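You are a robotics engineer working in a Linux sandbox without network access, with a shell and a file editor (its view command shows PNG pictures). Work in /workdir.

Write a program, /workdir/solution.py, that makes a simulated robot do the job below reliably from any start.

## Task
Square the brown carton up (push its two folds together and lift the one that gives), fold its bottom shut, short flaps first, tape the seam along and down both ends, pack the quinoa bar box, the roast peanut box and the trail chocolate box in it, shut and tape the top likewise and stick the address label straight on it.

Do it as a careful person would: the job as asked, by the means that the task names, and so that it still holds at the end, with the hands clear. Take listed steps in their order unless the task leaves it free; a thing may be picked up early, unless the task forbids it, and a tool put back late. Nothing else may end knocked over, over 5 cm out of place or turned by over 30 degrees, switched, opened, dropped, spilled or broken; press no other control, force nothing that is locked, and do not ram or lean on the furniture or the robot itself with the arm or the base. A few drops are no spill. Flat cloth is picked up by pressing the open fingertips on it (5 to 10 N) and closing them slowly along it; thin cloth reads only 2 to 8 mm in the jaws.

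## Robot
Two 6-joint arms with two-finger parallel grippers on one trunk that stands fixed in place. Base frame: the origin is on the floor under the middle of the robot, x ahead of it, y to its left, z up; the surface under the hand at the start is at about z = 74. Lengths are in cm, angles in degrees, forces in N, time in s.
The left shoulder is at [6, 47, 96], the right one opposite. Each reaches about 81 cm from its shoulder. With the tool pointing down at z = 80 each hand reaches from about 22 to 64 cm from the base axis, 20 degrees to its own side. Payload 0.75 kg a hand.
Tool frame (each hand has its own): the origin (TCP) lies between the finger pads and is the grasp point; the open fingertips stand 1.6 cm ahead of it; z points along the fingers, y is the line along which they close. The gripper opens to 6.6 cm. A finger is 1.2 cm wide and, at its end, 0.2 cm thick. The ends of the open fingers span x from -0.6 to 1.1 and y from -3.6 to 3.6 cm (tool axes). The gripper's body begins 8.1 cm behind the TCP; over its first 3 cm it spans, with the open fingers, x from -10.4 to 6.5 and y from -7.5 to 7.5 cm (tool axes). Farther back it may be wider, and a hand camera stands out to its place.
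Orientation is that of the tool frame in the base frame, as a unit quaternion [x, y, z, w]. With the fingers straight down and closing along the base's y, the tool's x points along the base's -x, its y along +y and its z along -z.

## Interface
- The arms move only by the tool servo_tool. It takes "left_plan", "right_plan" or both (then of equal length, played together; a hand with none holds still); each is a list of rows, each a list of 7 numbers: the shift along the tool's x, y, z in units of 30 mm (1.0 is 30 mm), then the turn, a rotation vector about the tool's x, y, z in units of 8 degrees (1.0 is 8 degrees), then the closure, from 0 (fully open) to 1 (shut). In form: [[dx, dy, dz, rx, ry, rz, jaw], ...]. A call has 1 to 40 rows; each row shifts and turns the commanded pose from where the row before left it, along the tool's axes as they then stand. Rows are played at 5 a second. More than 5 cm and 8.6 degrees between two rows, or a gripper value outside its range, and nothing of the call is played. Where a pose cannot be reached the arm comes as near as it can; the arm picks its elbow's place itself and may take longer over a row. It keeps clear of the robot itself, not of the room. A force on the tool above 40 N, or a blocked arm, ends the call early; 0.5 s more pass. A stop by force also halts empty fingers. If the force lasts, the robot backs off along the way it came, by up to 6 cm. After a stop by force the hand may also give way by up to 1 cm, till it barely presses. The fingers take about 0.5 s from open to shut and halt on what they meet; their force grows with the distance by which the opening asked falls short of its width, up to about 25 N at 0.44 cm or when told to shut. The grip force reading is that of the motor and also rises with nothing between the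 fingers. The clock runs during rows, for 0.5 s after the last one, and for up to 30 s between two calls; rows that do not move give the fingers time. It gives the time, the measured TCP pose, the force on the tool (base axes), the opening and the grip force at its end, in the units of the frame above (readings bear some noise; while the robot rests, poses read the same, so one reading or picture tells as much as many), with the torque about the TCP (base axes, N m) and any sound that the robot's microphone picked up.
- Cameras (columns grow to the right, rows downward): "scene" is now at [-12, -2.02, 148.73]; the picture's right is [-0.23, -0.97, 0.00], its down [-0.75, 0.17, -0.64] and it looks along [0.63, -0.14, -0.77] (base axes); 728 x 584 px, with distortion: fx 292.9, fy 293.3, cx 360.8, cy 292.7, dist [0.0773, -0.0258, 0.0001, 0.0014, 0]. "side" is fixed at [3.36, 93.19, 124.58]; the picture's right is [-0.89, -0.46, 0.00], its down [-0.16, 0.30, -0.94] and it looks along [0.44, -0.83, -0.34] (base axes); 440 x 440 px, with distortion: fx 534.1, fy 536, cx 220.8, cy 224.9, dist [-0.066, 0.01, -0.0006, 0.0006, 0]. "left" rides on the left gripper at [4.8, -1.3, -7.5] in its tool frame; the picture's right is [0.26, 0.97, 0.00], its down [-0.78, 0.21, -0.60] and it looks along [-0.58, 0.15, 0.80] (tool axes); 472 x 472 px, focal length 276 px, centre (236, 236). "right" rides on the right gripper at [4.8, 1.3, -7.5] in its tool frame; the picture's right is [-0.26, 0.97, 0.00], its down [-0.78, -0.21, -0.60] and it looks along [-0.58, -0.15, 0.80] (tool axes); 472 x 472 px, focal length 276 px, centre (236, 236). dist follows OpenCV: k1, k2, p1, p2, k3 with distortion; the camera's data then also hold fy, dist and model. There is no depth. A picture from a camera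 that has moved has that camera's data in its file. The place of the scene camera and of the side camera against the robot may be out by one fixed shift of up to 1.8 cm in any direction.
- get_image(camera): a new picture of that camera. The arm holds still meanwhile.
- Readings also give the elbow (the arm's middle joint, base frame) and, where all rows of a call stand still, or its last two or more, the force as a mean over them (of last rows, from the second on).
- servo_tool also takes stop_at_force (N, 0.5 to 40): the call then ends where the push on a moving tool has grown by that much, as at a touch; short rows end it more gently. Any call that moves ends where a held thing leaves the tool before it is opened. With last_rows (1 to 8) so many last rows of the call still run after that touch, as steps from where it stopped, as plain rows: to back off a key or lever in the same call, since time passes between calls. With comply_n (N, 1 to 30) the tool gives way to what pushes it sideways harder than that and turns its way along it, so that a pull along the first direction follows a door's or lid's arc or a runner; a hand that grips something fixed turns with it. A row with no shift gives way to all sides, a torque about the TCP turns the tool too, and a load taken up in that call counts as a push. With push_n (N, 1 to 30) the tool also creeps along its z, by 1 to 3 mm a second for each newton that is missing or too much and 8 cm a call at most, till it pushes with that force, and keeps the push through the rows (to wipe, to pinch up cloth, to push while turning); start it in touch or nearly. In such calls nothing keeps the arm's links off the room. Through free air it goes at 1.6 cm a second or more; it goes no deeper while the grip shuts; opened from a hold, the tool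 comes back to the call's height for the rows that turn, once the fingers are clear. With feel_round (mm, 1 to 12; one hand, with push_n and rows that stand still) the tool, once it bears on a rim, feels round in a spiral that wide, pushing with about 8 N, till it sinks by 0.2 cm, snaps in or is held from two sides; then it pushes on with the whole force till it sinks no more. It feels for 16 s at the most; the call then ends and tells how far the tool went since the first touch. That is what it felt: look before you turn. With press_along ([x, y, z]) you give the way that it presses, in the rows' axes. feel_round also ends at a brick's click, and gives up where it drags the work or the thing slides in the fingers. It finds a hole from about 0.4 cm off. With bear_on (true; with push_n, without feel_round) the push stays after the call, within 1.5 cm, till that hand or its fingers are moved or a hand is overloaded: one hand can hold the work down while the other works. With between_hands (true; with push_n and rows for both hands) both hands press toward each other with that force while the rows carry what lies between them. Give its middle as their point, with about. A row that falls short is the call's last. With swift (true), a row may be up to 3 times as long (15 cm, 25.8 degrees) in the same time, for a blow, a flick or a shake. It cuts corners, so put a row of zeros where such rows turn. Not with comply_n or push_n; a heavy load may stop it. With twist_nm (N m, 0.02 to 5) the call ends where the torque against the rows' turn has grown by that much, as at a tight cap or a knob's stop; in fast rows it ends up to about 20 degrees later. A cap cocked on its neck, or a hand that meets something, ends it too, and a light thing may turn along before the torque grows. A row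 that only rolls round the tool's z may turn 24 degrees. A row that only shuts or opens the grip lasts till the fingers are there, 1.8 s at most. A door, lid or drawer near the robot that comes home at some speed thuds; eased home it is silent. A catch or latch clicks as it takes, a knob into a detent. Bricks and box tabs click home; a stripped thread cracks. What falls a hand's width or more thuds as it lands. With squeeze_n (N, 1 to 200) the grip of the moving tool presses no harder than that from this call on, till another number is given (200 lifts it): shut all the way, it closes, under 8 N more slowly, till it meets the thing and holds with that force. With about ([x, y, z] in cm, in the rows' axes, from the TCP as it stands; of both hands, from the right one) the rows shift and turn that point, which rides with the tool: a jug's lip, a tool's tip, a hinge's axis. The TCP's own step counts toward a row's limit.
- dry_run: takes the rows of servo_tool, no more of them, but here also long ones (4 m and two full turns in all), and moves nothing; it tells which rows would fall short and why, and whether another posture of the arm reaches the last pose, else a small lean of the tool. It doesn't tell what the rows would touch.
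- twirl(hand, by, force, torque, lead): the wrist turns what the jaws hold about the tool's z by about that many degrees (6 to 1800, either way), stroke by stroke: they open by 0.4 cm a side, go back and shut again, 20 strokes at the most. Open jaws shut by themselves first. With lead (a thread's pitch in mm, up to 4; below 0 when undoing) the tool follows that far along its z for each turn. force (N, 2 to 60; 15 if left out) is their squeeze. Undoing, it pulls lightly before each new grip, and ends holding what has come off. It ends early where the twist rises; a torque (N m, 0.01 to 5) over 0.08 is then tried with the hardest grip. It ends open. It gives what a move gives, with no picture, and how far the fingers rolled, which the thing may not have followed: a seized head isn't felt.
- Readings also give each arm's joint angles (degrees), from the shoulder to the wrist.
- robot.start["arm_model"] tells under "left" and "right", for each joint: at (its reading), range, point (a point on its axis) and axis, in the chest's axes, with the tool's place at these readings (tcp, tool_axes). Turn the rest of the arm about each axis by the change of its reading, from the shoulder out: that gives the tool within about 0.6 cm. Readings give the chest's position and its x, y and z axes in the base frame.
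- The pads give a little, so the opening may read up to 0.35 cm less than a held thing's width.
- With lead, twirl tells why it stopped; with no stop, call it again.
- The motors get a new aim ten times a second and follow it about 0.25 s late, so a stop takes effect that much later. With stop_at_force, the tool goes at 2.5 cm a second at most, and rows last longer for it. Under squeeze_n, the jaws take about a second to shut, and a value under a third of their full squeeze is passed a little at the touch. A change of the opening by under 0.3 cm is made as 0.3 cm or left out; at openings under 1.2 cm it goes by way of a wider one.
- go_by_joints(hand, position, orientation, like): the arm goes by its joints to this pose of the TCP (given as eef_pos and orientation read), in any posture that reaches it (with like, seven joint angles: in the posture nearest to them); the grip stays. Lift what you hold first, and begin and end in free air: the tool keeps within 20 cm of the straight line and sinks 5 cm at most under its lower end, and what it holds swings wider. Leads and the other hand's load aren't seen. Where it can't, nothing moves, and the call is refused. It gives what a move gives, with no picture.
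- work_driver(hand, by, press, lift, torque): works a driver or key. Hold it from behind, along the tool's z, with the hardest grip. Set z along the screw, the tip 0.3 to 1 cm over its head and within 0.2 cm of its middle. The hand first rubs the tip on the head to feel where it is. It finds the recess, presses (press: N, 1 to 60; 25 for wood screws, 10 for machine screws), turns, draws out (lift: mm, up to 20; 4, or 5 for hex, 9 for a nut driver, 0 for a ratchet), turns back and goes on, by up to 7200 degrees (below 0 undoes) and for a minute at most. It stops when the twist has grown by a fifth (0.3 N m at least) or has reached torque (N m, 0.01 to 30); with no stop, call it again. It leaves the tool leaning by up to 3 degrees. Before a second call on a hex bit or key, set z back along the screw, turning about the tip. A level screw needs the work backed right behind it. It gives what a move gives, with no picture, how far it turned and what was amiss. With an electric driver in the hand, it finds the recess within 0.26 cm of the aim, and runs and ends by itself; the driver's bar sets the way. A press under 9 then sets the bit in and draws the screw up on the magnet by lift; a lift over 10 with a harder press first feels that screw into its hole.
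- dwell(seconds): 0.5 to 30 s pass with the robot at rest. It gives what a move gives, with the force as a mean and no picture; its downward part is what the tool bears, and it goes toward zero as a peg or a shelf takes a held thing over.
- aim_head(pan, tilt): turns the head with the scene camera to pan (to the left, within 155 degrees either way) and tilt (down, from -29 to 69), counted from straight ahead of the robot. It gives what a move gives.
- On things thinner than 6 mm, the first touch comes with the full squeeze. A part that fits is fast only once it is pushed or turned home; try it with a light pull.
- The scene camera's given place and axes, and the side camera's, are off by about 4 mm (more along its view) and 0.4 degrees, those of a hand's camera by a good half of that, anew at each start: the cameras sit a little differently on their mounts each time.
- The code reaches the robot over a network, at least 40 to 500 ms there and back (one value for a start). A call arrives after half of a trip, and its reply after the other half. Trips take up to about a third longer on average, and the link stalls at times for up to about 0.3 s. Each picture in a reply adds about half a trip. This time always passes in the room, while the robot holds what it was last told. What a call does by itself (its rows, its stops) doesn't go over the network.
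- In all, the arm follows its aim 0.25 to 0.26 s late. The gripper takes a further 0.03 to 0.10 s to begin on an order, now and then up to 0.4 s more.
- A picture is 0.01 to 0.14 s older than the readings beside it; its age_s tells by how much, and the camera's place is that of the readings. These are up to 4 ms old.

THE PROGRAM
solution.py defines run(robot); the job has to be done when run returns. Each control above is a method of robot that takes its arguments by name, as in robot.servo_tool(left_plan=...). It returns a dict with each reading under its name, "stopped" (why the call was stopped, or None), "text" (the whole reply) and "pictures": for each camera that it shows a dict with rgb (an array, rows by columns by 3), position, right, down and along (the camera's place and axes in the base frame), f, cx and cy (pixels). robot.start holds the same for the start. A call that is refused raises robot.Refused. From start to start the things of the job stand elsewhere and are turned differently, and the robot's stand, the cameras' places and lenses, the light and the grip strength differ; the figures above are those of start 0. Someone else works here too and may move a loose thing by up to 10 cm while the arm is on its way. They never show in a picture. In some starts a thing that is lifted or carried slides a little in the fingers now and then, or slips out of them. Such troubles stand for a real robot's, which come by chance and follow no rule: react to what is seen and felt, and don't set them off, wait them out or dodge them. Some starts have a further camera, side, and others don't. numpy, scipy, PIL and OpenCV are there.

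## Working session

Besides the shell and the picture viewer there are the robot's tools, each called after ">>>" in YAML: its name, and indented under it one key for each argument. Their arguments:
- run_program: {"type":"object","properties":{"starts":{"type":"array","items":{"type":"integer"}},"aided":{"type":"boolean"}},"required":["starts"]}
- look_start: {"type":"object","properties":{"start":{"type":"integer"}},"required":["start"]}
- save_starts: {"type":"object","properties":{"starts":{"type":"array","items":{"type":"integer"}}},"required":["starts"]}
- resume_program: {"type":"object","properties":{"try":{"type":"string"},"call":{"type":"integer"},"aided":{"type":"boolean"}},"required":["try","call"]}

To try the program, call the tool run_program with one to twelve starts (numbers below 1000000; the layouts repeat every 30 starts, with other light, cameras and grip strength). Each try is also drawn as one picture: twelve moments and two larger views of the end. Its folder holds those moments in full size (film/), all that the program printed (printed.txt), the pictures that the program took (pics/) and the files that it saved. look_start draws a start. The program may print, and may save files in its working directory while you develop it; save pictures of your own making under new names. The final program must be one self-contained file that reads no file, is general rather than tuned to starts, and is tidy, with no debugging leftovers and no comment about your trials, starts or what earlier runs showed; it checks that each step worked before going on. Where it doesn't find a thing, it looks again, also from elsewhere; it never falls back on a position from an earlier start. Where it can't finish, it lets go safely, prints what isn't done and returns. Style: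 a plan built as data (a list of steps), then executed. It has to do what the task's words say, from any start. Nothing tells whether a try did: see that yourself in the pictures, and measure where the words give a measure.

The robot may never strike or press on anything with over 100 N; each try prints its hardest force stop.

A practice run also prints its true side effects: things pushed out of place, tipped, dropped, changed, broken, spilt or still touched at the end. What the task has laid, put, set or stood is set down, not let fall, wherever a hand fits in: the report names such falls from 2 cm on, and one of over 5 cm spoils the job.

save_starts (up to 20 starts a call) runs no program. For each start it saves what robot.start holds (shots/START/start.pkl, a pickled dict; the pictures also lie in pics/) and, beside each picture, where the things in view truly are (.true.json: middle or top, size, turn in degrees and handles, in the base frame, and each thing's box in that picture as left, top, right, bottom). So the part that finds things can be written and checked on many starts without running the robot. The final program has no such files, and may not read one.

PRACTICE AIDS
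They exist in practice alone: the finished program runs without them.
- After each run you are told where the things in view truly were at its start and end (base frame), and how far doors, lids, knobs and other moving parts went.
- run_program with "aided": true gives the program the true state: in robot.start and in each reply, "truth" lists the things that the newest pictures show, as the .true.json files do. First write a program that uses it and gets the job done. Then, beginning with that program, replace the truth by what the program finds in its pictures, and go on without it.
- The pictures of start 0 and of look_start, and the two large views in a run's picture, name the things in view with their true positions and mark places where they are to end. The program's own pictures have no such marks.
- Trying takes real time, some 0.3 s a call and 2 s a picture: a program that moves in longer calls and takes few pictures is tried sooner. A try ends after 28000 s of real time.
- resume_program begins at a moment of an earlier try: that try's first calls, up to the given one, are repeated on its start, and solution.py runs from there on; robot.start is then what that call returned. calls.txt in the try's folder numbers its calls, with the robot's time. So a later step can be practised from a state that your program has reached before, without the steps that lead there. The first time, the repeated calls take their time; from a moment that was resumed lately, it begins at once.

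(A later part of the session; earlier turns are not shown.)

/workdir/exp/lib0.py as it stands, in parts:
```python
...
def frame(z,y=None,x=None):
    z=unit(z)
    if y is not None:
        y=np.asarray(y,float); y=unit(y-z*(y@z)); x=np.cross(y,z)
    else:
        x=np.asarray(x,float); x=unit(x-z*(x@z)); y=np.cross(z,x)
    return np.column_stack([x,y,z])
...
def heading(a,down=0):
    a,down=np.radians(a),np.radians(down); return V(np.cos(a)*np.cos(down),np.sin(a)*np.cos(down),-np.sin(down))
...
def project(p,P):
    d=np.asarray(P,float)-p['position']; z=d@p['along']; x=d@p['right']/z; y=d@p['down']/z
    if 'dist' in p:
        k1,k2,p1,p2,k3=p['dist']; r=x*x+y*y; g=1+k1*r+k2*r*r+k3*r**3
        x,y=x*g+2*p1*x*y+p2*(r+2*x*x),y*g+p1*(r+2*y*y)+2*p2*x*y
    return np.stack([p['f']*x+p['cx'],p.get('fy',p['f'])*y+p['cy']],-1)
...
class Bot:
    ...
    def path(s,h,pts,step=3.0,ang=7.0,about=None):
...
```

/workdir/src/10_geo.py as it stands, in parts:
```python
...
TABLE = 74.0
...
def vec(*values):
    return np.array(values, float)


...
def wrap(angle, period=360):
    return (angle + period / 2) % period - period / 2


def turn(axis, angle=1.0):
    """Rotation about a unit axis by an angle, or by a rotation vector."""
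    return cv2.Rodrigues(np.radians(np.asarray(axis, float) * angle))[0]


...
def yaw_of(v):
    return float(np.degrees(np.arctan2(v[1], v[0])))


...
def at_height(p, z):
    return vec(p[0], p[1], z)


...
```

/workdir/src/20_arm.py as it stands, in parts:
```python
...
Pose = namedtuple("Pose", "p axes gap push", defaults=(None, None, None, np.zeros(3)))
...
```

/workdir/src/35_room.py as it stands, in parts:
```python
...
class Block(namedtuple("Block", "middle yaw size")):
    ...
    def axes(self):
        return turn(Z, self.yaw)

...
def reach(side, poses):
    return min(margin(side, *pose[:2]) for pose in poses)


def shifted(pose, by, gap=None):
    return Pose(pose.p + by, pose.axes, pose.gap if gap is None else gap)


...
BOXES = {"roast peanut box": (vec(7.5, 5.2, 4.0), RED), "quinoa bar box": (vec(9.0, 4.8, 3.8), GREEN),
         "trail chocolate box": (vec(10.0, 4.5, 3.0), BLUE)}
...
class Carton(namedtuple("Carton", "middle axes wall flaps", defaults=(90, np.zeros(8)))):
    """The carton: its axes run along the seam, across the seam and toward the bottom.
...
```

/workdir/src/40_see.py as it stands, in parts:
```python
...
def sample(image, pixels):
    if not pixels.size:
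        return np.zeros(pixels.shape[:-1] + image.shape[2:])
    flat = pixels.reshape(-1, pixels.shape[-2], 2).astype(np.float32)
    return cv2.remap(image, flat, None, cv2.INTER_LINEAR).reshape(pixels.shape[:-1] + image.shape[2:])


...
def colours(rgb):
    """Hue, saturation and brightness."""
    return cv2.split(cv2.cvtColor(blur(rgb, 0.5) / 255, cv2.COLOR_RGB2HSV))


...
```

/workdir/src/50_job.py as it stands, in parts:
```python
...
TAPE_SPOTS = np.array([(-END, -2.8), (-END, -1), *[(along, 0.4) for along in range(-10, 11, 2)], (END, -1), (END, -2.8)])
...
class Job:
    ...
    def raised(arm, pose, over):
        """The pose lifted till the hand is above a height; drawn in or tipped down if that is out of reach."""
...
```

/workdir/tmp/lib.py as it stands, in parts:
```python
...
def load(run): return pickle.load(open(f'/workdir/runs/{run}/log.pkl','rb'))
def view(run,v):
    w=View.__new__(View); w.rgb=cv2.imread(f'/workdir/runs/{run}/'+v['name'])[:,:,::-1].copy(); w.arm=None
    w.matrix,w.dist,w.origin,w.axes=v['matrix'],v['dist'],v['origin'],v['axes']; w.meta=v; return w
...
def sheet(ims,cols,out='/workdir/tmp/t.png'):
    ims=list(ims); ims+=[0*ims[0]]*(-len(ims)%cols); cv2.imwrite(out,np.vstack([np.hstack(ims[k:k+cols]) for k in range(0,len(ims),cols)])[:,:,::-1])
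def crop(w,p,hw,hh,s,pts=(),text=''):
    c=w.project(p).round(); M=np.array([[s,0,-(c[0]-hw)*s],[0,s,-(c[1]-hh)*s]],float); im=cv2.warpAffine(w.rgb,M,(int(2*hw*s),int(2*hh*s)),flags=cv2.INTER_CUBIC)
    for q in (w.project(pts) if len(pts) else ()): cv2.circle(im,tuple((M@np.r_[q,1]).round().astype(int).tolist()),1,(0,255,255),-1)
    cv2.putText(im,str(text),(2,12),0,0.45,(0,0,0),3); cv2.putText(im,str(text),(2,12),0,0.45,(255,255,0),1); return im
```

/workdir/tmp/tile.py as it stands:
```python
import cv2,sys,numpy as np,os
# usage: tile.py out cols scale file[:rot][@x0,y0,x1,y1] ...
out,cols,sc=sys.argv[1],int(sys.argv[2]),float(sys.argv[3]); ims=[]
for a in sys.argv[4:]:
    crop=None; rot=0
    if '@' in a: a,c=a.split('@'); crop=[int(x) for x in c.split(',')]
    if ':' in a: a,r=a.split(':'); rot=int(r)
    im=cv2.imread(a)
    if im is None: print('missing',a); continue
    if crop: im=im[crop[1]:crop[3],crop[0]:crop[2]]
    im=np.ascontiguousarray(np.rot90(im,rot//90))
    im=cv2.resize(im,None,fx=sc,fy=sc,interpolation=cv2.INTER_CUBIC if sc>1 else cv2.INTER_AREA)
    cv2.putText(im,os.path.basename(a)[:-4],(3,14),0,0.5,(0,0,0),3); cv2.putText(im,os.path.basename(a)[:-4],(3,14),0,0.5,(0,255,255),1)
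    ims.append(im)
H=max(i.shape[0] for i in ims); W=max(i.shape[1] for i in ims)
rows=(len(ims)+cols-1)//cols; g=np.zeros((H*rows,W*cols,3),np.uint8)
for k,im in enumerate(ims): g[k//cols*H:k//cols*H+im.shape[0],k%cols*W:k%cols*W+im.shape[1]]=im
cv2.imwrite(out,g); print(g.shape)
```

View /workdir/runs/081_start6/film.png

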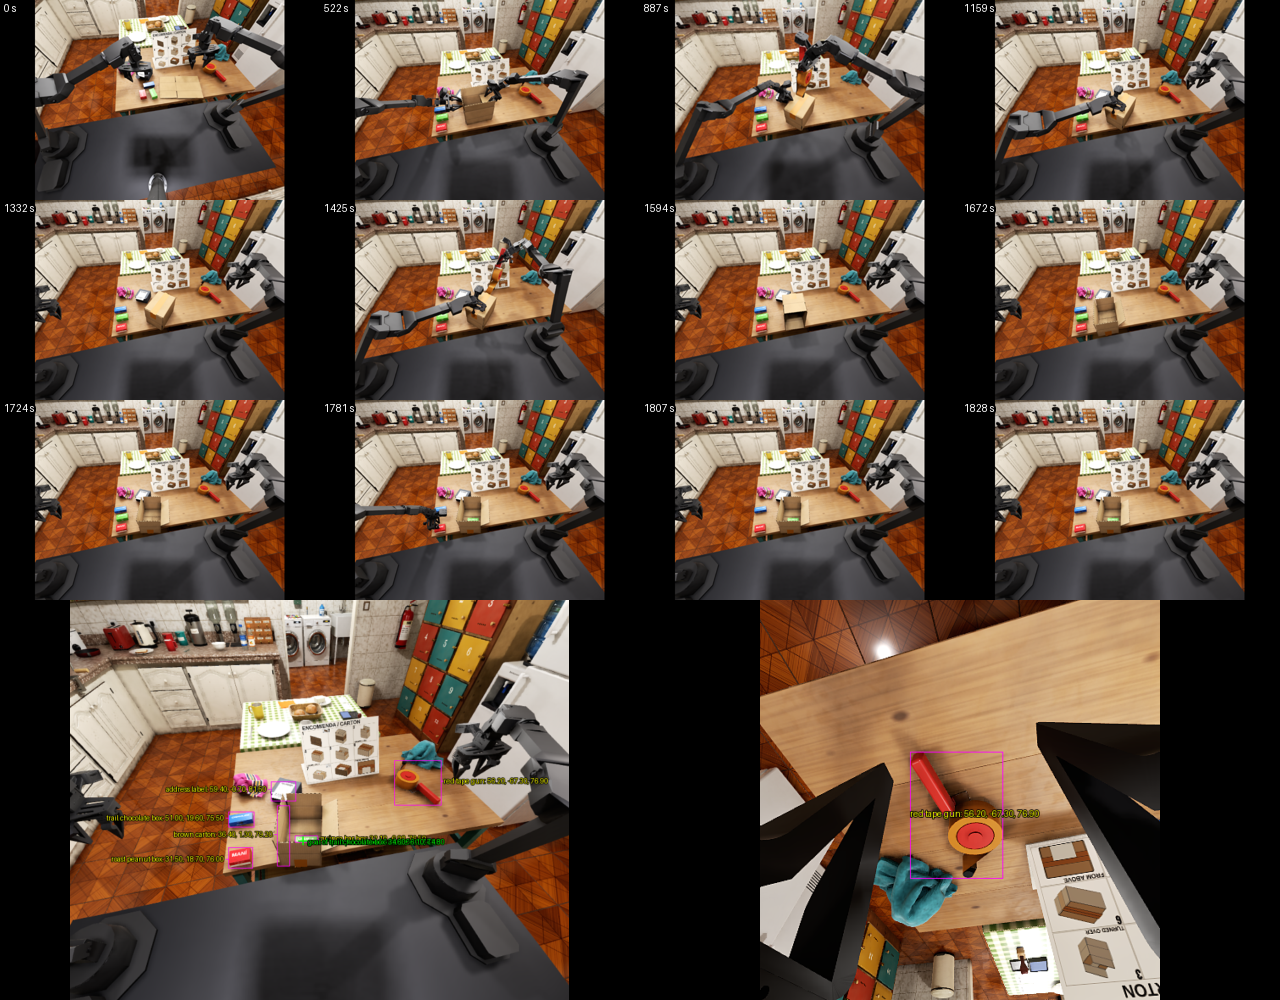

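```bash
cd /workdir && sed -n '151,400p' runs/081_start6/notes.txt | grep -v "roller" | sed -e 's/  */ /g' | cut -c1-260; cat src/40_see.py | sed -n 195,253p; ls runs/081_start6/*.png | tr '\n' ' ' | sed 's/runs.081_start6.//g'
```

```text
#426 gauge [ 0.7 -0.1 -0.2] q 10
#426 carton [ 37.7 -15.2 86.5] yaw 138 wall 87 q 0.38 [90. 90. 90. 90.] 
#435 gauge [ 0.1 -0.2 -0.2] q 11
#435 carton [ 37.8 -15.2 86.5] yaw 138 wall 87 q 0.47 [90. 90. 90. 90.] 
#460 carton [ 38. -14.9 86.5] yaw 138 wall 87 q 0.49 [90. 90. 90. 90.] 
#461 taped [0 1 1 1 1 1 1 1 1 1 1 1 1]
#463 taped [1 1]
#464 TROUBLE the tape has gaps [('dev', 'steps(job, int(FROM) if SNAP else 0)'), ('steps', 't = carry_out(job, actions)'), ('carry_out', 'action(job, *arguments)')] L lag[ 0.5 0. -0.1] F[ 2. -1. 2.] R lag[-0. -0. -0.1] F[-2. 2. -1.]
#471 carton [ 38. -14.9 86.5] yaw 138 wall 87 q 0.49 [90. 90. 90. 90.] T [43.1, -8.7, 86.6] 139.0 90
#472 carton [ 38. -14.9 86.5] yaw 138 wall 87 q 0.50 [90. 90. 90. 90.] T [43.1, -8.7, 86.6] 139.0 90
#475 carton [ 37.8 -15.6 86.5] yaw 138 wall 87 q 0.39 [90. 90. 90. 90.] T [42.9, -9.4, 86.6] 139.0 90 rb=90 bb=90 fb=90 rw=88 lb=90 lw=88 bt=5
#485 gauge [ 0.6 0.2 -0.4] q 12
#485 carton [ 37.8 -15.6 86.5] yaw 138 wall 87 q 0.39 [90. 90. 90. 90.] 
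#493 gauge [ 0.9 0.3 -0.2] q 12
#493 carton [ 37.8 -15.7 86.5] yaw 138 wall 87 q 0.37 [90. 90. 90. 90.] 
#499 gauge [0.8 0.2 0.1] q 11
#499 carton [ 37.8 -15.6 86.5] yaw 138 wall 87 q 0.36 [90. 90. 90. 90.] 
#505 gauge [ 1. 0.4 -0.2] q 11
#505 carton [ 37.8 -15.7 86.5] yaw 138 wall 87 q 0.38 [90. 90. 90. 90.] 
#513 gauge [ 0.9 -0.3 0.2] q 11
#513 carton [ 37.8 -15.7 86.5] yaw 138 wall 87 q 0.35 [90. 90. 90. 90.] 
#522 gauge [ 0. -0.2 0.1] q 11
#522 carton [ 38. -15.6 86.5] yaw 138 wall 87 q 0.45 [90. 90. 90. 90.] 
#547 carton [ 38.2 -15.3 86.5] yaw 138 wall 87 q 0.47 [90. 90. 90. 90.] 
#548 taped [1 1 1 1 1 1 1 1 1 1 1 1 1]
#550 taped [1 1]
#551 -- 14 turn the carton over
#552 carton [ 38.2 -15.3 86.5] yaw 138 wall 87 q 0.48 [90. 90. 90. 90.] T [43.2, -9.1, 86.6] 139.0 90
#558 carton [39. -9.2 85.3] yaw -94 wall 90 q 0.46 [] T [39.1, -0.8, 85.4] -93.0 93
#566 carton [34.7 -2.7 79.4] yaw -4 wall 88 q 0.42 [ 0. 2. 4. -3.] T [34.5, 5.4, 79.2] -3.0 90
#566 -- 15 spread the top flaps
#567 carton [34.7 -2.7 79.4] yaw -4 wall 88 q 0.44 [ 0. 2. 4. -3.] T [34.5, 5.4, 79.2] -3.0 90
#572 hold L lag[0.3 0.2 0.1] F[ 3. -6. -0.] R lag[ 0.3 -0.2 -0.1] F[0. 3. 4.] T [34.1, 5.4, 79.2] -3.0 90 bt=-69 ft=-15 lw=88 bb=90 lb=90 fb=90 rw=88
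#578 carton [34.6 -2.8 79.4] yaw -4 wall 87 q 0.45 [ 10. -37. 6. -4.] T [34.3, 5.3, 79.2] -3.0 90 ft=-4
#578 TROUBLE a flap has sprung back [('steps', 't = carry_out(job, actions)'), ('carry_out', 'action(job, *arguments)'), ('bend', 'self.check_flaps(False, (left[2], right[2]), 20)')] L lag[ 0.1 -0.1 -0.1] F[-0. 0. -3.] R lag[-0.2 -0.2 0.3] F[-2. 2. -2.]
#585 carton [34.6 -2.8 79.4] yaw -4 wall 87 q 0.44 [ 10. -37. 6. -4.] T [34.3, 5.3, 79.2] -3.0 90 ft=-4
#590 hold L lag[0.1 0.3 0. ] F[ 4. -5. -2.] R lag[-0.1 0. -0. ] F[2. 2. 4.] T [34.1, 5.1, 79.2] -3.0 90 bt=-86 ft=-16 lw=88 bb=90 lb=90 fb=90 rw=88
#596 carton [35.2 -6.7 79.4] yaw -15 wall 87 q 0.54 [ -6. -48. 4. 34.] T [36.4, 1.3, 79.2] -14.0 90
#596 -- 16 pack the quinoa bar box
#597 carton [35.2 -6.7 79.4] yaw -15 wall 87 q 0.55 [ -6. -48. 4. 34.] T [36.4, 1.3, 79.2] -14.0 90
#610 -- 17 pack the roast peanut box
#611 carton [35.2 -6.7 79.4] yaw -15 wall 87 q 0.53 [ -6. -48. 4. 24.] T [36.4, 1.3, 79.2] -14.0 90
#617 TROUBLE the left arm cannot reach that far [('carry_out', 'action(job, *arguments)'), ('pack', 'body.go(arm, *self.route(arm, over, self.ceiling() + 1))'), ('go', 'self.move({arm: path}, **options)')] L lag[0. 0. 0.] F[ 1. -1. -2.] R lag[-0.1 0.1 0. ] F[-
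#619 TROUBLE the move was stopped: stopped in row 1 (left hand): the held thing left the tool; the commanded pose is now the measured one [('steps', 't = carry_out(job, actions)'), ('carry_out', 'job.retreat()'), ('retreat', 'body.move({arm: [arm.pose] for arm
#626 carton [35.2 -6.7 79.4] yaw -15 wall 87 q 0.53 [ -6. -48. 4. 24.] T [36.4, 1.3, 79.2] -14.0 90
#626 TROUBLE the left arm cannot reach that far [('pack', 'if self.attempt and self.is_packed(name):'), ('is_packed', 'self.body.go(arm, *self.route(arm, over))'), ('go', 'self.move({arm: path}, **options)')] L lag[0. 0. 0.] F[-0. -1. -2.] R lag[-0.1 -0.1 -0.4
#633 carton [35.2 -6.7 79.4] yaw -15 wall 87 q 0.54 [ -6. -48. 4. 34.] T [36.4, 1.3, 79.2] -14.0 90
#633 TROUBLE the left arm cannot reach that far [('pack', 'if self.attempt and self.is_packed(name):'), ('is_packed', 'self.body.go(arm, *self.route(arm, over))'), ('go', 'self.move({arm: path}, **options)')] L lag[0. 0. 0.] F[0. 1. 2.] R lag[0.1 0.1 0.4] F[2.
#639 carton [35.2 -6.7 79.4] yaw -15 wall 87 q 0.53 [ -6. -48. 4. 34.] T [36.4, 1.3, 79.2] -14.0 90
#639 TROUBLE the left arm cannot reach that far [('pack', 'if self.attempt and self.is_packed(name):'), ('is_packed', 'self.body.go(arm, *self.route(arm, over))'), ('go', 'self.move({arm: path}, **options)')] L lag[0. 0. 0.] F[ 3. -0. 2.] R lag[-0. 0.1 0.3] F[
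    whites, darks, edges = np.cumsum(white - 0.5, 1), np.cumsum(dark, 1), edge_length(view, spots[0])

    def score(label):
        corners = label.corners()
        border = cover(view, darks, feeder_of(label).corners()) - cover(view, darks, corners)
        return cover(view, whites, corners) + border / 8 + 2 * edges(corners[None, 4:])

    best, label = best_fit(score, [Block(spot - back * heading(yaw), yaw, LABEL) for spot, back, yaw in product(spots, (0, 2), range(-60, 61, 10))])
    return label if best > 42 else None


def fit_gun(view, region):
    """The tape gun lying on the table with its red hub up, or None."""
    red = tinted(view.rgb, RED) * region
    sums = np.cumsum(red - 0.5, 1)
    guesses = [Block(at_height(spot - turn(Z, yaw) @ HUB.mean(0), TABLE + GUN[2] / 2), yaw, GUN)
               for spot in patches(view, red > 0.5, TABLE + GUN[2]) for yaw in range(-180, 180, 8)]
    best, gun = best_fit(lambda gun: sum(cover(view, sums, gun.middle + part @ gun.axes.T) for part in (HUB, HANDLE)), guesses, 0.4)
    return gun if best > 24 else None


def fit_held_gun(view, middle, axes):
    """Where the gun truly is in the hand, near where it is thought to be: its middle, its axes and how well it was seen."""
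    _, saturation, brightness = colours(view.rgb)
    known = np.maximum(ramp(brightness - 0.55, 0.1), ramp(saturation - 0.4, 0.1) * ramp(brightness - 0.15, 0.05)).astype(np.float32)
    red = tinted(view.rgb, RED)

    def contrast(image, sigma):
        return np.cumsum(known * (image - blur(image * known, sigma) / (blur(known, sigma) + 1e-3)), 1)

    def placed(x):
        turned = axes @ turn(np.r_[0, x[3:]])
        return middle + axes @ (GUN_GRIP + x[:3]) - turned @ GUN_GRIP, turned

    def score(x):
        place, turned = placed(x)
        return sum(cover(view, sums, place + part @ turned.T) for part, sums in parts) - ((x / vec(1.5, 0.6, 0.6, 12, 4)) ** 2).sum()

    x = np.zeros(5)
    for sigma, step in ((9, 1.0), (3, 0.25)):
        vivid, reds = contrast(2 * saturation.clip(0.3), sigma), contrast(red, sigma)
        parts = (ROLL, vivid), (BAND, 2 * vivid), (HUB, reds)
        x = max((x + vec(0, 0, 0, pivot * step, 0) for pivot in range(-9, 19, 3)), key=score)
        best, x = climb(score, x, step * vec(0.6, 0.6, 0.6, 2, 2), 3)
    return *placed(x), best


def taped(view, spots, across):
    """Whether tape lies at each of some spots on the seam's line: it differs in colour from the card on both sides."""
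    saturation = colours(view.rgb)[1]
    card_left, left, right, card_right = sample(saturation, view.project(spots + vec(-4, -1.3, 1.3, 4)[:, None, None] * across))
    return abs(left + right - card_left - card_right) > 0.18


def printed_on(view, patch):
    """Whether a flat patch shows black print."""
    grid = np.array([(x, y, 0) for x, y in product(np.linspace(-0.35, 0.35, 24), repeat=2)])
    red = sample(blur(view.rgb[..., 0], 0.5), view.project(patch.middle + grid * patch.size @ patch.axes.T))
    return np.percentile(red, 8) < 0.87 * np.percentile(red, 85)
105s.png 114s.png 115s.png 120shold.png 125s.png 129shold.png 133shold.png 137s.png 138s.png 147s.png 148s.png 149s.png 154shold.png 160s.png 161s.png 169s.png 170s.png 182shold.png 186s.png 187s.png 188s.png 200shold.png 204s.png 205s.png 206s.png 217shold.png 221s.png 222s.png 230s.png 231s.png 254shold.png 258s.png 259s.png 260s.png 263s.png 264s.png 266r.png 273s.png 279s.png 287s.png 296s.png 321s.png 322s.png 324r.png 326strouble.png 331s.png 332s.png 335s.png 336s.png 338r.png 345s.png 351s.png 359s.png 368s.png 392s.png 393s.png 395r.png 397strouble.png 403s.png 404s.png 407s.png 408s.png 410r.png 417s.png 426s.png 435s.png 460s.png 461s.png 463r.png 465strouble.png 471s.png 472s.png 475s.png 476s.png 478r.png 485s.png 493s.png 499s.png 505s.png 513s.png 522s.png 547s.png 548s.png 550r.png 552s.png 558s.png 566s.png 567s.png 572shold.png 578s.png 579strouble.png 585s.png 590shold.png 596s.png 597s.png 598s.png 600l.png 609l.png 611s.png 612s.png 614l.png 618strouble.png 620strouble.png 626s.png 627strouble.png 633s.png 634strouble.png 639s.png 640strouble.png film.png 
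```

```bash
cd /workdir/runs/081_start6 && python3 ../../tmp/tile.py ../../tmp/a.png 4 3 322s.png@310,270,425,395 393s.png@310,270,425,395 461s.png@310,270,425,395 548s.png@310,270,425,395 578s.png@280,270,395,395 590shold.png@280,270,395,395 596s.png@280,270,395,395 618strouble.png@200,270,315,395; cat ../../tmp/lib.py
```

```text
(750, 1380, 3)
import pickle,glob,sys,os,numpy as np,cv2
np.set_printoptions(precision=1,suppress=True,linewidth=200)
exec(''.join(open(f).read() for f in sorted(glob.glob('/workdir/src/[0-8]*.py'))))
def load(run): return pickle.load(open(f'/workdir/runs/{run}/log.pkl','rb'))
def view(run,v):
    w=View.__new__(View); w.rgb=cv2.imread(f'/workdir/runs/{run}/'+v['name'])[:,:,::-1].copy(); w.arm=None
    w.matrix,w.dist,w.origin,w.axes=v['matrix'],v['dist'],v['origin'],v['axes']; w.meta=v; return w
def named(run,name): return view(run,next(v for v in load(run)['views'] if v['name'].startswith(name)))
import json
STARTS=sorted(int(s) for s in os.listdir('/workdir/shots'))
def shot(s,cam='scene'):
    r=pickle.load(open(f'/workdir/shots/{s}/start.pkl','rb')); T={t['name']:t for f in glob.glob(f'/workdir/shots/{s}/pics/*.true.json') for t in json.load(open(f))['things']}
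    return View(r['pictures'][cam]),T
def blk(t): return Block(vec(*t['centre']),t['yaw'],vec(*t['size']))
def sheet(ims,cols,out='/workdir/tmp/t.png'):
    ims=list(ims); ims+=[0*ims[0]]*(-len(ims)%cols); cv2.imwrite(out,np.vstack([np.hstack(ims[k:k+cols]) for k in range(0,len(ims),cols)])[:,:,::-1])
def crop(w,p,hw,hh,s,pts=(),text=''):
    c=w.project(p).round(); M=np.array([[s,0,-(c[0]-hw)*s],[0,s,-(c[1]-hh)*s]],float); im=cv2.warpAffine(w.rgb,M,(int(2*hw*s),int(2*hh*s)),flags=cv2.INTER_CUBIC)
    for q in (w.project(pts) if len(pts) else ()): cv2.circle(im,tuple((M@np.r_[q,1]).round().astype(int).tolist()),1,(0,255,255),-1)
    cv2.putText(im,str(text),(2,12),0,0.45,(0,0,0),3); cv2.putText(im,str(text),(2,12),0,0.45,(255,255,0),1); return im
```

View /workdir/tmp/a.png

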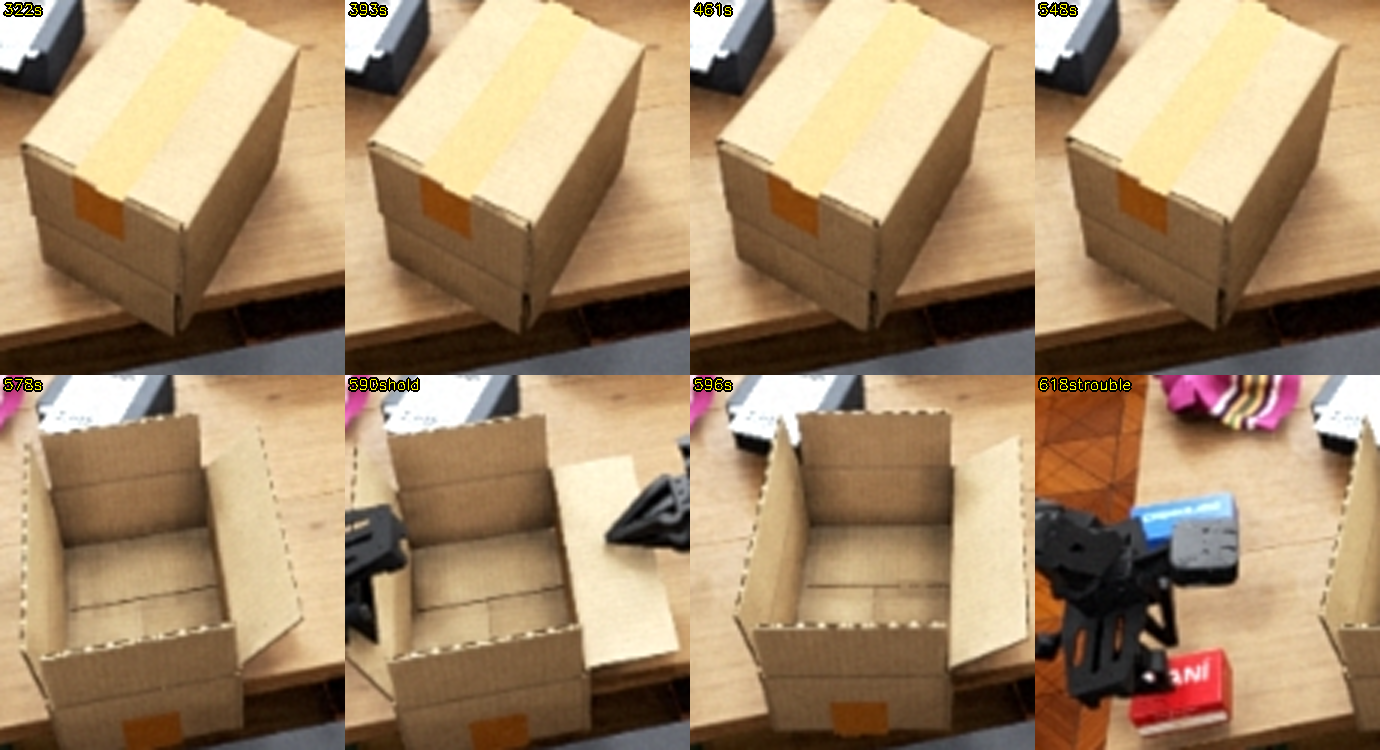

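```bash
cd /workdir && cat > tmp/tapestat.py <<'E'
import sys; sys.path.insert(0,'tmp')
from lib import *
np.set_printoptions(precision=2)
def unplain(v): return Carton(*v[1:])
ims=[]
for d in sorted(glob.glob('runs/0[6-9]*')):
    run=d[5:]
    if not os.path.exists(d+'/notes.txt') or not os.path.exists(d+'/log.pkl'): continue
    ns=[int(l.split()[0][1:]) for l in open(d+'/notes.txt') if ' taped ' in l]
    V={int(v['name'][:3]):v for v in load(run)['views']}
    for n in ns:
        if n not in V: continue
        v=V[n]; w=view(run,v); c=unplain(v['world']['carton']); rim,yaw=c.seam; way,across=heading(yaw),heading(yaw+90)
        spots=rim+TAPE_SPOTS@[way,Z]; spots=spots[:2] if v['side'] else spots[2:]
        P=w.project(spots+vec(-4,-1.3,1.3,4)[:,None,None]*across)
        a,l,r,b=sample(colours(w.rgb)[1],P); 
        print(run,n,v['side'] or 's',(l+r-a-b))
        if v['side']: ims.append(crop(w,spots[0],70,70,1.5,spots,f'{run[:3]} {n}'))
sheet(ims,6)
E
python3 tmp/tapestat.py; grep -h -E "^#[0-9]+ +\(-11.3, -(4.2|0.5), " runs/07[3-9]*/notes.txt | awk '{print}' | grep -v ", 0.0)  roller \[-13\.[0-9] .* -[34]\." | sed -e 's/  */ /g' | cut -c1-140; sed -n 1,30p src/40_see.py
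```

```text
070_start0 305 s [0.59 0.56 0.55 0.51 0.49 0.45 0.42 0.39 0.33 0.27 0.21 0.61 0.6 ]
070_start0 307 right [0.67 0.67]
071_start0 312 s [0.62 0.63 0.63 0.61 0.61 0.61 0.6  0.61 0.61 0.59 0.59 0.72 0.68]
071_start0 314 right [0.65 0.63]
071_start0 581 s [0.62 0.61 0.61 0.62 0.61 0.62 0.62 0.64 0.62 0.63 0.64 0.66 0.67]
071_start0 583 right [0.53 0.54]
072_start0 324 s [0.62 0.62 0.62 0.61 0.6  0.6  0.59 0.61 0.61 0.59 0.59 0.67 0.08]
072_start0 326 right [ 0.67 -0.07]
072_start0 435 s [0.63 0.63 0.62 0.61 0.61 0.6  0.61 0.61 0.62 0.6  0.59 0.71 0.63]
072_start0 437 right [0.65 0.64]
073_start3 353 s [0.56 0.58 0.57 0.55 0.54 0.52 0.5  0.48 0.47 0.42 0.37 0.77 0.75]
073_start3 355 right [0.7  0.62]
076_start1 367 s [0.51 0.51 0.4  0.01 0.13 0.4  0.36 0.33 0.29 0.24 0.22 0.73 0.76]
076_start1 369 right [0.61 0.61]
076_start1 546 s [0.51 0.52 0.51 0.47 0.45 0.41 0.38 0.33 0.3  0.27 0.23 0.73 0.74]
076_start1 548 right [0.62 0.59]
076_start1 820 s [0.53 0.51 0.5  0.48 0.46 0.45 0.43 0.41 0.38 0.37 0.38 0.83 0.82]
076_start1 822 right [0.51 0.6 ]
081_start6 322 s [0.16 0.18 0.19 0.2  0.18 0.2  0.21 0.21 0.2  0.21 0.24 0.69 0.76]
081_start6 324 right [ 0.62 -0.06]
081_start6 393 s [0.18 0.19 0.2  0.19 0.19 0.18 0.19 0.21 0.23 0.25 0.25 0.65 0.76]
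081_start6 395 right [0.6 0.6]
081_start6 461 s [0.17 0.2  0.21 0.2  0.2  0.2  0.2  0.2  0.23 0.23 0.24 0.66 0.79]
081_start6 463 right [0.59 0.61]
081_start6 548 s [0.18 0.19 0.21 0.19 0.2  0.19 0.2  0.21 0.23 0.23 0.24 0.64 0.73]
081_start6 550 right [0.61 0.6 ]
#288 (-11.3, -4.2, -25.0, -90.0, 0.0) roller [-12.7 -0.3 -3.9] true [-12.1 -0.4 -3.4] [ 8. 2. -4.] 2.19 
#290 (-11.3, -4.2, -25.0, -90.0, 7.0) roller [-12.3 -0.3 -4. ] true [-12.1 -0.4 -4. ] [10. -2. -3.] 2.23 rip
#292 (-11.3, -0.5, -25.0, -90.0, 0.0) roller [-12.9 -0.3 -0.1] true [-12.3 -0.5 0.1] [ 1. 0. -7.] 2.19 rip
#296 (-11.3, -4.2, -25.0, -90.0, 7.0) roller [-12.6 -0.5 -4.3] true [-13. -0.4 -3.4] [ 7. -3. -4.] 2.17 rip
#297 (-11.3, -0.5, -25.0, -90.0, 0.0) roller [-13.7 -0.3 -0.3] true [-14.1 -0.4 0.5] [ 1. 0. -6.] 2.2 rip
#394 (-11.3, -4.2, -25.0, -90.0, 7.0) roller [-12.7 -0.8 -3.9] true [-12.9 -0.6 -3.2] [ 7. -2. -3.] 2.17 rip
#395 (-11.3, -0.5, -25.0, -90.0, 0.0) roller [-13.9 -0.5 -0.1] true [-14.2 -0.3 0.6] [ 2. -0. -5.] 2.17 rip
#781 (-11.3, -4.2, -25.0, -90.0, 7.0) roller [-13.2 -0.4 -4.4] true [-13.4 -0.4 -4. ] [ 7. -4. -4.] 2.17 rip
#782 (-11.3, -0.5, -25.0, -90.0, 0.0) roller [-13.8 -0.5 -0.4] true [-14.1 -0.3 0.1] [ 4. 0. -6.] 2.2 rip


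# ---------------------------------------------------------------- fitting models to pictures

def sample(image, pixels):
    if not pixels.size:
        return np.zeros(pixels.shape[:-1] + image.shape[2:])
    flat = pixels.reshape(-1, pixels.shape[-2], 2).astype(np.float32)
    return cv2.remap(image, flat, None, cv2.INTER_LINEAR).reshape(pixels.shape[:-1] + image.shape[2:])


def blur(image, sigma):
    return cv2.GaussianBlur(image.astype(np.float32), (0, 0), sigma)


def ramp(value, width):
    return np.clip(value / width + 0.5, 0, 1)


def climb(score, x, steps, halvings=3):
    """The nearest summit of a score, sought one coordinate at a time."""
    best = score(x)
    for scale in 0.5 ** np.arange(halvings + 1):
        for _ in range(8):
            before = best
            for step in np.diag(steps)[np.flatnonzero(steps)] * scale:
                for trial in (x + step, x - step):
                    if (value := score(trial)) > best:
                        best, x = value, trial
                        break
```

View /workdir/tmp/t.png

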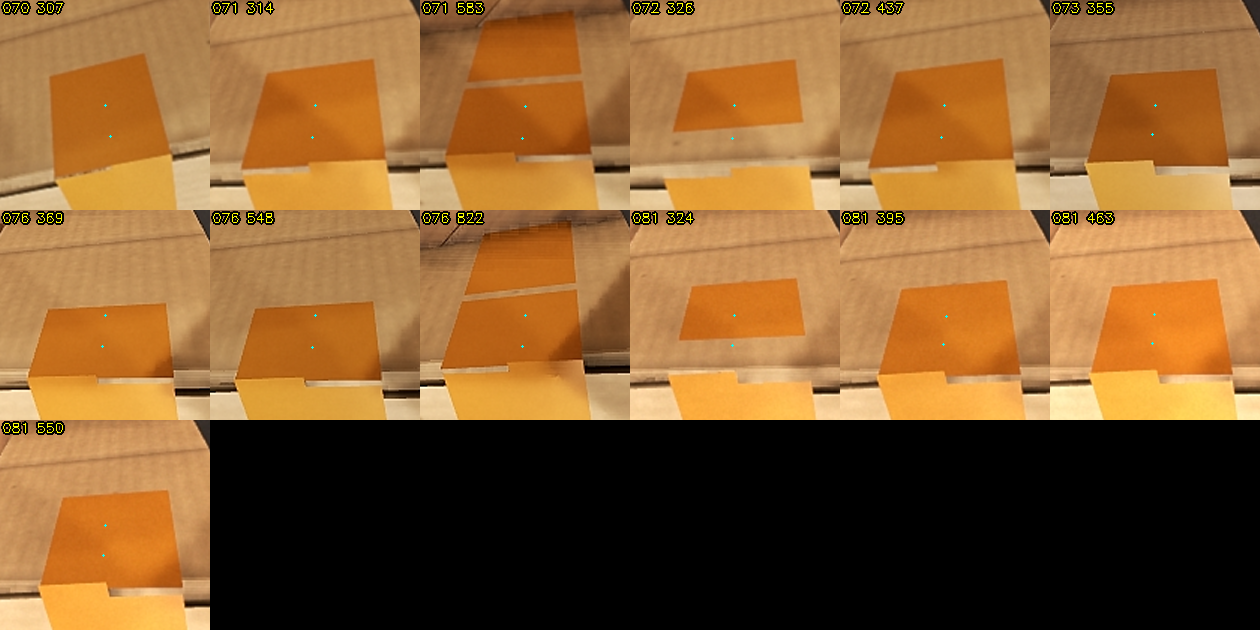

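```bash
cd /workdir && cat > tmp/pk.py <<'E'
import sys; sys.path.insert(0,'tmp')
from lib import *
for spot in ((34.5,-3),(34.5,-2),(40,1),(40,2)):
  for dyaw in (-9,0,9):
    row=[]
    for d in [(0,0)]+[tuple(2.5*heading(a)[:2]) for a in range(0,360,45)]:
        rim=vec(spot[0]+d[0],spot[1]+d[1],84.4); yaw=174+dyaw; m=99
        for name,along,floor in (("quinoa bar box",2.75,.7),("roast peanut box",-2.85,.7),("trail chocolate box",0,4.5)):
            size=BOXES[name][0]; axes=frame(heading(-90,78),y=heading(0)); spin=turn(Z,wrap(yaw-90-yaw_of(axes[:,0])))
            middle=at_height(rim+heading(yaw)*along+heading(yaw+90)*1.3,TABLE+floor+size[2])
            down=Pose(middle,spin@axes,0.); over=shifted(down,Z*(rim[2]+5-down.p[2])); hi=Job.raised(type('A',(),{'side':'left'}),over,96)
            m=min(m,reach('left',[down,over,hi]))
            if name[0]=='r': pull=np.linalg.norm((hi.p-over.p)[:2])
        row.append((round(m),round(pull)))
    print(spot,dyaw,row)
E
python3 tmp/pk.py
```

```text
(34.5, -3) -9 [(8, 2), (-6, 3), (1, 1), (9, 0), (12, 0), (0, 0), (2, 2), (-13, 0), (-13, 0)]
(34.5, -3) 0 [(4, 1), (5, 3), (9, 1), (14, 0), (16, 0), (8, 0), (6, 2), (-8, 3), (-13, 0)]
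(34.5, -3) 9 [(10, 1), (6, 2), (5, 0), (16, 0), (17, 0), (13, 0), (5, 1), (2, 3), (-1, 3)]
(34.5, -2) -9 [(6, 1), (1, 2), (10, 1), (15, 0), (16, 0), (10, 0), (9, 2), (-2, 3), (-13, 0)]
(34.5, -2) 0 [(2, 0), (7, 2), (7, 0), (17, 0), (18, 0), (15, 0), (7, 1), (1, 2), (2, 3)]
(34.5, -2) 9 [(9, 0), (4, 1), (12, 0), (18, 0), (19, 0), (17, 0), (3, 0), (0, 2), (4, 2)]
(40, 1) -9 [(7, 2), (-13, 0), (8, 2), (5, 0), (11, 0), (2, 0), (4, 2), (-13, 0), (-13, 0)]
(40, 1) 0 [(2, 1), (0, 3), (4, 1), (11, 0), (16, 0), (9, 0), (9, 2), (-6, 3), (-13, 0)]
(40, 1) 9 [(9, 1), (2, 2), (11, 1), (16, 0), (17, 0), (14, 0), (7, 1), (5, 3), (-4, 3)]
(40, 2) -9 [(4, 1), (0, 3), (5, 1), (12, 0), (16, 0), (10, 0), (1, 1), (-3, 3), (-13, 0)]
(40, 2) 0 [(10, 1), (3, 2), (1, 0), (16, 0), (17, 0), (15, 0), (8, 1), (0, 2), (-2, 3)]
(40, 2) 9 [(7, 0), (8, 2), (8, 0), (17, 0), (19, 0), (17, 0), (4, 0), (4, 2), (1, 2)]
```

```bash
cd /workdir && cat tmp/fake.py
```

```text
# kinematic stand-in: fake.py [start]
import sys,pickle,numpy as np,os,io,contextlib,json,glob
from scipy.spatial.transform import Rotation as Rot
G={'FAKE':True}; src=''.join(open(f).read() for f in sorted(glob.glob('src/[0-8]*.py')))+open('src/dev_pre.py').read()+'SNAP=None\n'+open('src/dev_post.py').read()+open('exp/all.py').read(); os.makedirs('/tmp/fk'+sys.argv[1],exist_ok=True); os.chdir('/tmp/fk'+sys.argv[1]); exec(src,G)
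class F:
    class Refused(Exception): pass
    def __init__(s,r):
        s.start=dict(r); s.r=dict(r); s.c={}; s.d={}
        for i,h in enumerate(('left','right')):
            q=np.delete(r[h+'_joint angles'],2); s.d[h]=G['SNAP']['arms'][i]['drift'] if G['SNAP'] else np.zeros(6); s.c[h]=G['SNAP']['arms'][i]['aim'] if G['SNAP'] else G['forward'](h,q-G['sag'](q))
    def servo_tool(s,**k):
        for h in('left','right'):
            for row in k.get(h+'_plan',[]):
                p,R=s.c[h]; row=np.array(row)
                if not k.get('swift') and(np.linalg.norm(row[:3])*3>5 or np.linalg.norm(row[3:6])*8>8.6): print('!! long row',row)
                s.c[h]=p+R@row[:3]*3,R@Rot.from_rotvec(np.radians(row[3:6]*8)).as_matrix(); q=G['inverse'](h,*s.c[h]); q=q+G['sag'](q)
                old=np.delete(s.r[h+'_joint angles'],2); q=np.clip(old,q-G['FRICTION'],q+G['FRICTION'])
                if abs(q-old).max()>30: print('!! jump',h,old.round(),q.round())
                s.r[h+'_joint angles']=list(np.insert(q,2,0)); s.r[h+'_opening']=6.6*(1-row[6])
        s.r['stopped']=None
        if k.get('squeeze_n')==12: s.r['left_opening']=4.8
        if k.get('squeeze_n')==200: s.r['right_opening']=2.2
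        s.r['heard']='rip, snap' if np.random.rand()<float(os.environ.get('RIP',1)) else ''
        return dict(s.r)
    def get_image(s,camera): return dict(pictures={camera:dict(rgb=np.zeros((8,8,3),np.uint8),f=1,cx=1,cy=1,position=[0,0,0],right=[1,0,0],down=[0,1,0],along=[0,0,1])})
    def dwell(s,**k): return dict(s.r)
    aim_head=dwell
if G['SNAP']: r=dict(G['SNAP']['reading'],text='')
else:
    s=sys.argv[1]; r=pickle.load(open(f'/workdir/shots/{s}/start.pkl','rb')); r['text']=''; r['truth']=[t for f in glob.glob(f'/workdir/shots/{s}/pics/*.true.json') for t in json.load(open(f))['things']]
if not G['SNAP'] and not any('gun' in t['name'] for t in r['truth']): r['truth'].append(dict(name='red tape gun',centre=[57,-66,76.9],yaw=0,size=[30.7,12.5,5.8],handles=[[48,-68,76.9]]))
if not G['SNAP'] and not any('brown carton'==t['name'] for t in r['truth']): r['truth']+=[dict(name='brown carton',centre=[48,-26,74.2],yaw=-88,tilt=0)]
T={t['name']:t for t in r['truth']}; G['T']=T; G['OFF']=np.array(eval(os.environ.get('OFF','0,0,0')))
exec("""
def _blk(t): return Block(vec(*t['centre']), t['yaw'], vec(*t['size']))
CORNER = vec(32.5 if T['quinoa bar box']['centre'][0] > 38 else 27, 35.5 if T['roast peanut box']['centre'][1] > 7 else 25.5, TABLE)
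W = {k: _blk(T[k]) for k in BOXES}; c = T['brown carton']; a = heading(c['yaw']); W['c'] = Carton(c['centre'] + 7.5 * a, np.column_stack([a, Z, np.cross(a, Z)]), 2); N = [0]
solve_errors = lambda v: (np.zeros((3, 12)), 999, 999); find_corner = lambda v: CORNER; within = lambda *a: np.ones((8, 8), bool)
fit_box = lambda v, n, r: W[n]; fit_gun = lambda *a: _blk(T['red tape gun']); cover = lambda *a: 99; printed_on = lambda *a: True
fit_label = lambda *a: None if JOB.left.gap == 0 else Block(vec(*T['address label']['centre']), T['address label']['yaw'] + 90, LABEL)
fit_held_gun = lambda v, m, A: (m, A, 9); taped = lambda v, s, a: np.ones(len(s), bool)
def fit_carton(v, gs, *a):
    who = [f.name for f in traceback.extract_stack()]; g = W['c']
    if 'draw_flat' in who:
        N[0] += 1
        if N[0] > 1: a = heading(-94); g = Carton(JOB.flat_spot() + 18.5 * a, np.column_stack([a, Z, np.cross(a, Z)]), 2)
    elif 'square_up' in who: w = 25 if g.wall < 9 else 88; g = g._replace(wall=w, middle=g.middle + g.axes[:, 0] * 7.5 * (cos(w) - cos(g.wall)))
    elif not gs[-1].lying: g = gs[-1]
    if 'fold_long' in who and 'check_flaps' in who: g = g._replace(middle=g.middle + OFF)
    W['c'] = g = g.resting(g.middle); return g, .5
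hook(Job, 'slide_box', lambda r, s, n, goal: W.__setitem__(n, W[n]._replace(middle=goal)))
def moved(r, s, pose): n = min(BOXES, key=lambda n: np.linalg.norm(W[n].middle - LAST[0].p)); W[n] = Block(at_height(pose.p, W[n].middle[2]), -90, W[n].size)
LAST = [0]; hook(Job, 'take_box', lambda r, *a: LAST.__setitem__(0, r)); hook(Job, 'set_down', moved)
Arm.lag = property(lambda s: np.zeros(3)); Arm.stiffen = lambda *a: 0; WARN = {}
def row(a, pose):
    pts = hand_points(pose); J = JOB
    for k, b in [('table', TABLETOP), ('platform', TRUNK)] + [(k, J.things[k]) for k in ('feeder',) if k in J.things] + [('board', Block(CORNER + vec(52, -62, 15), 0, vec(20, 46, 30)))]:
        d = b.distance(pts).min()
        if d < (-0.1 if k == 'table' else 1.0) and d < WARN.get((J.robot.step, a.side, k), 9): WARN[J.robot.step, a.side, k] = round(float(d), 1)
hook(Arm, 'row', None, row)
""",G)
o=io.StringIO()
with contextlib.redirect_stdout(o): G['run'](F(r))
print(o.getvalue()[:600].strip(),G['WARN'] or '')
if 'TROUBLE' in o.getvalue(): print(next(l for l in open('notes.txt') if 'TROUBLE' in l))
```

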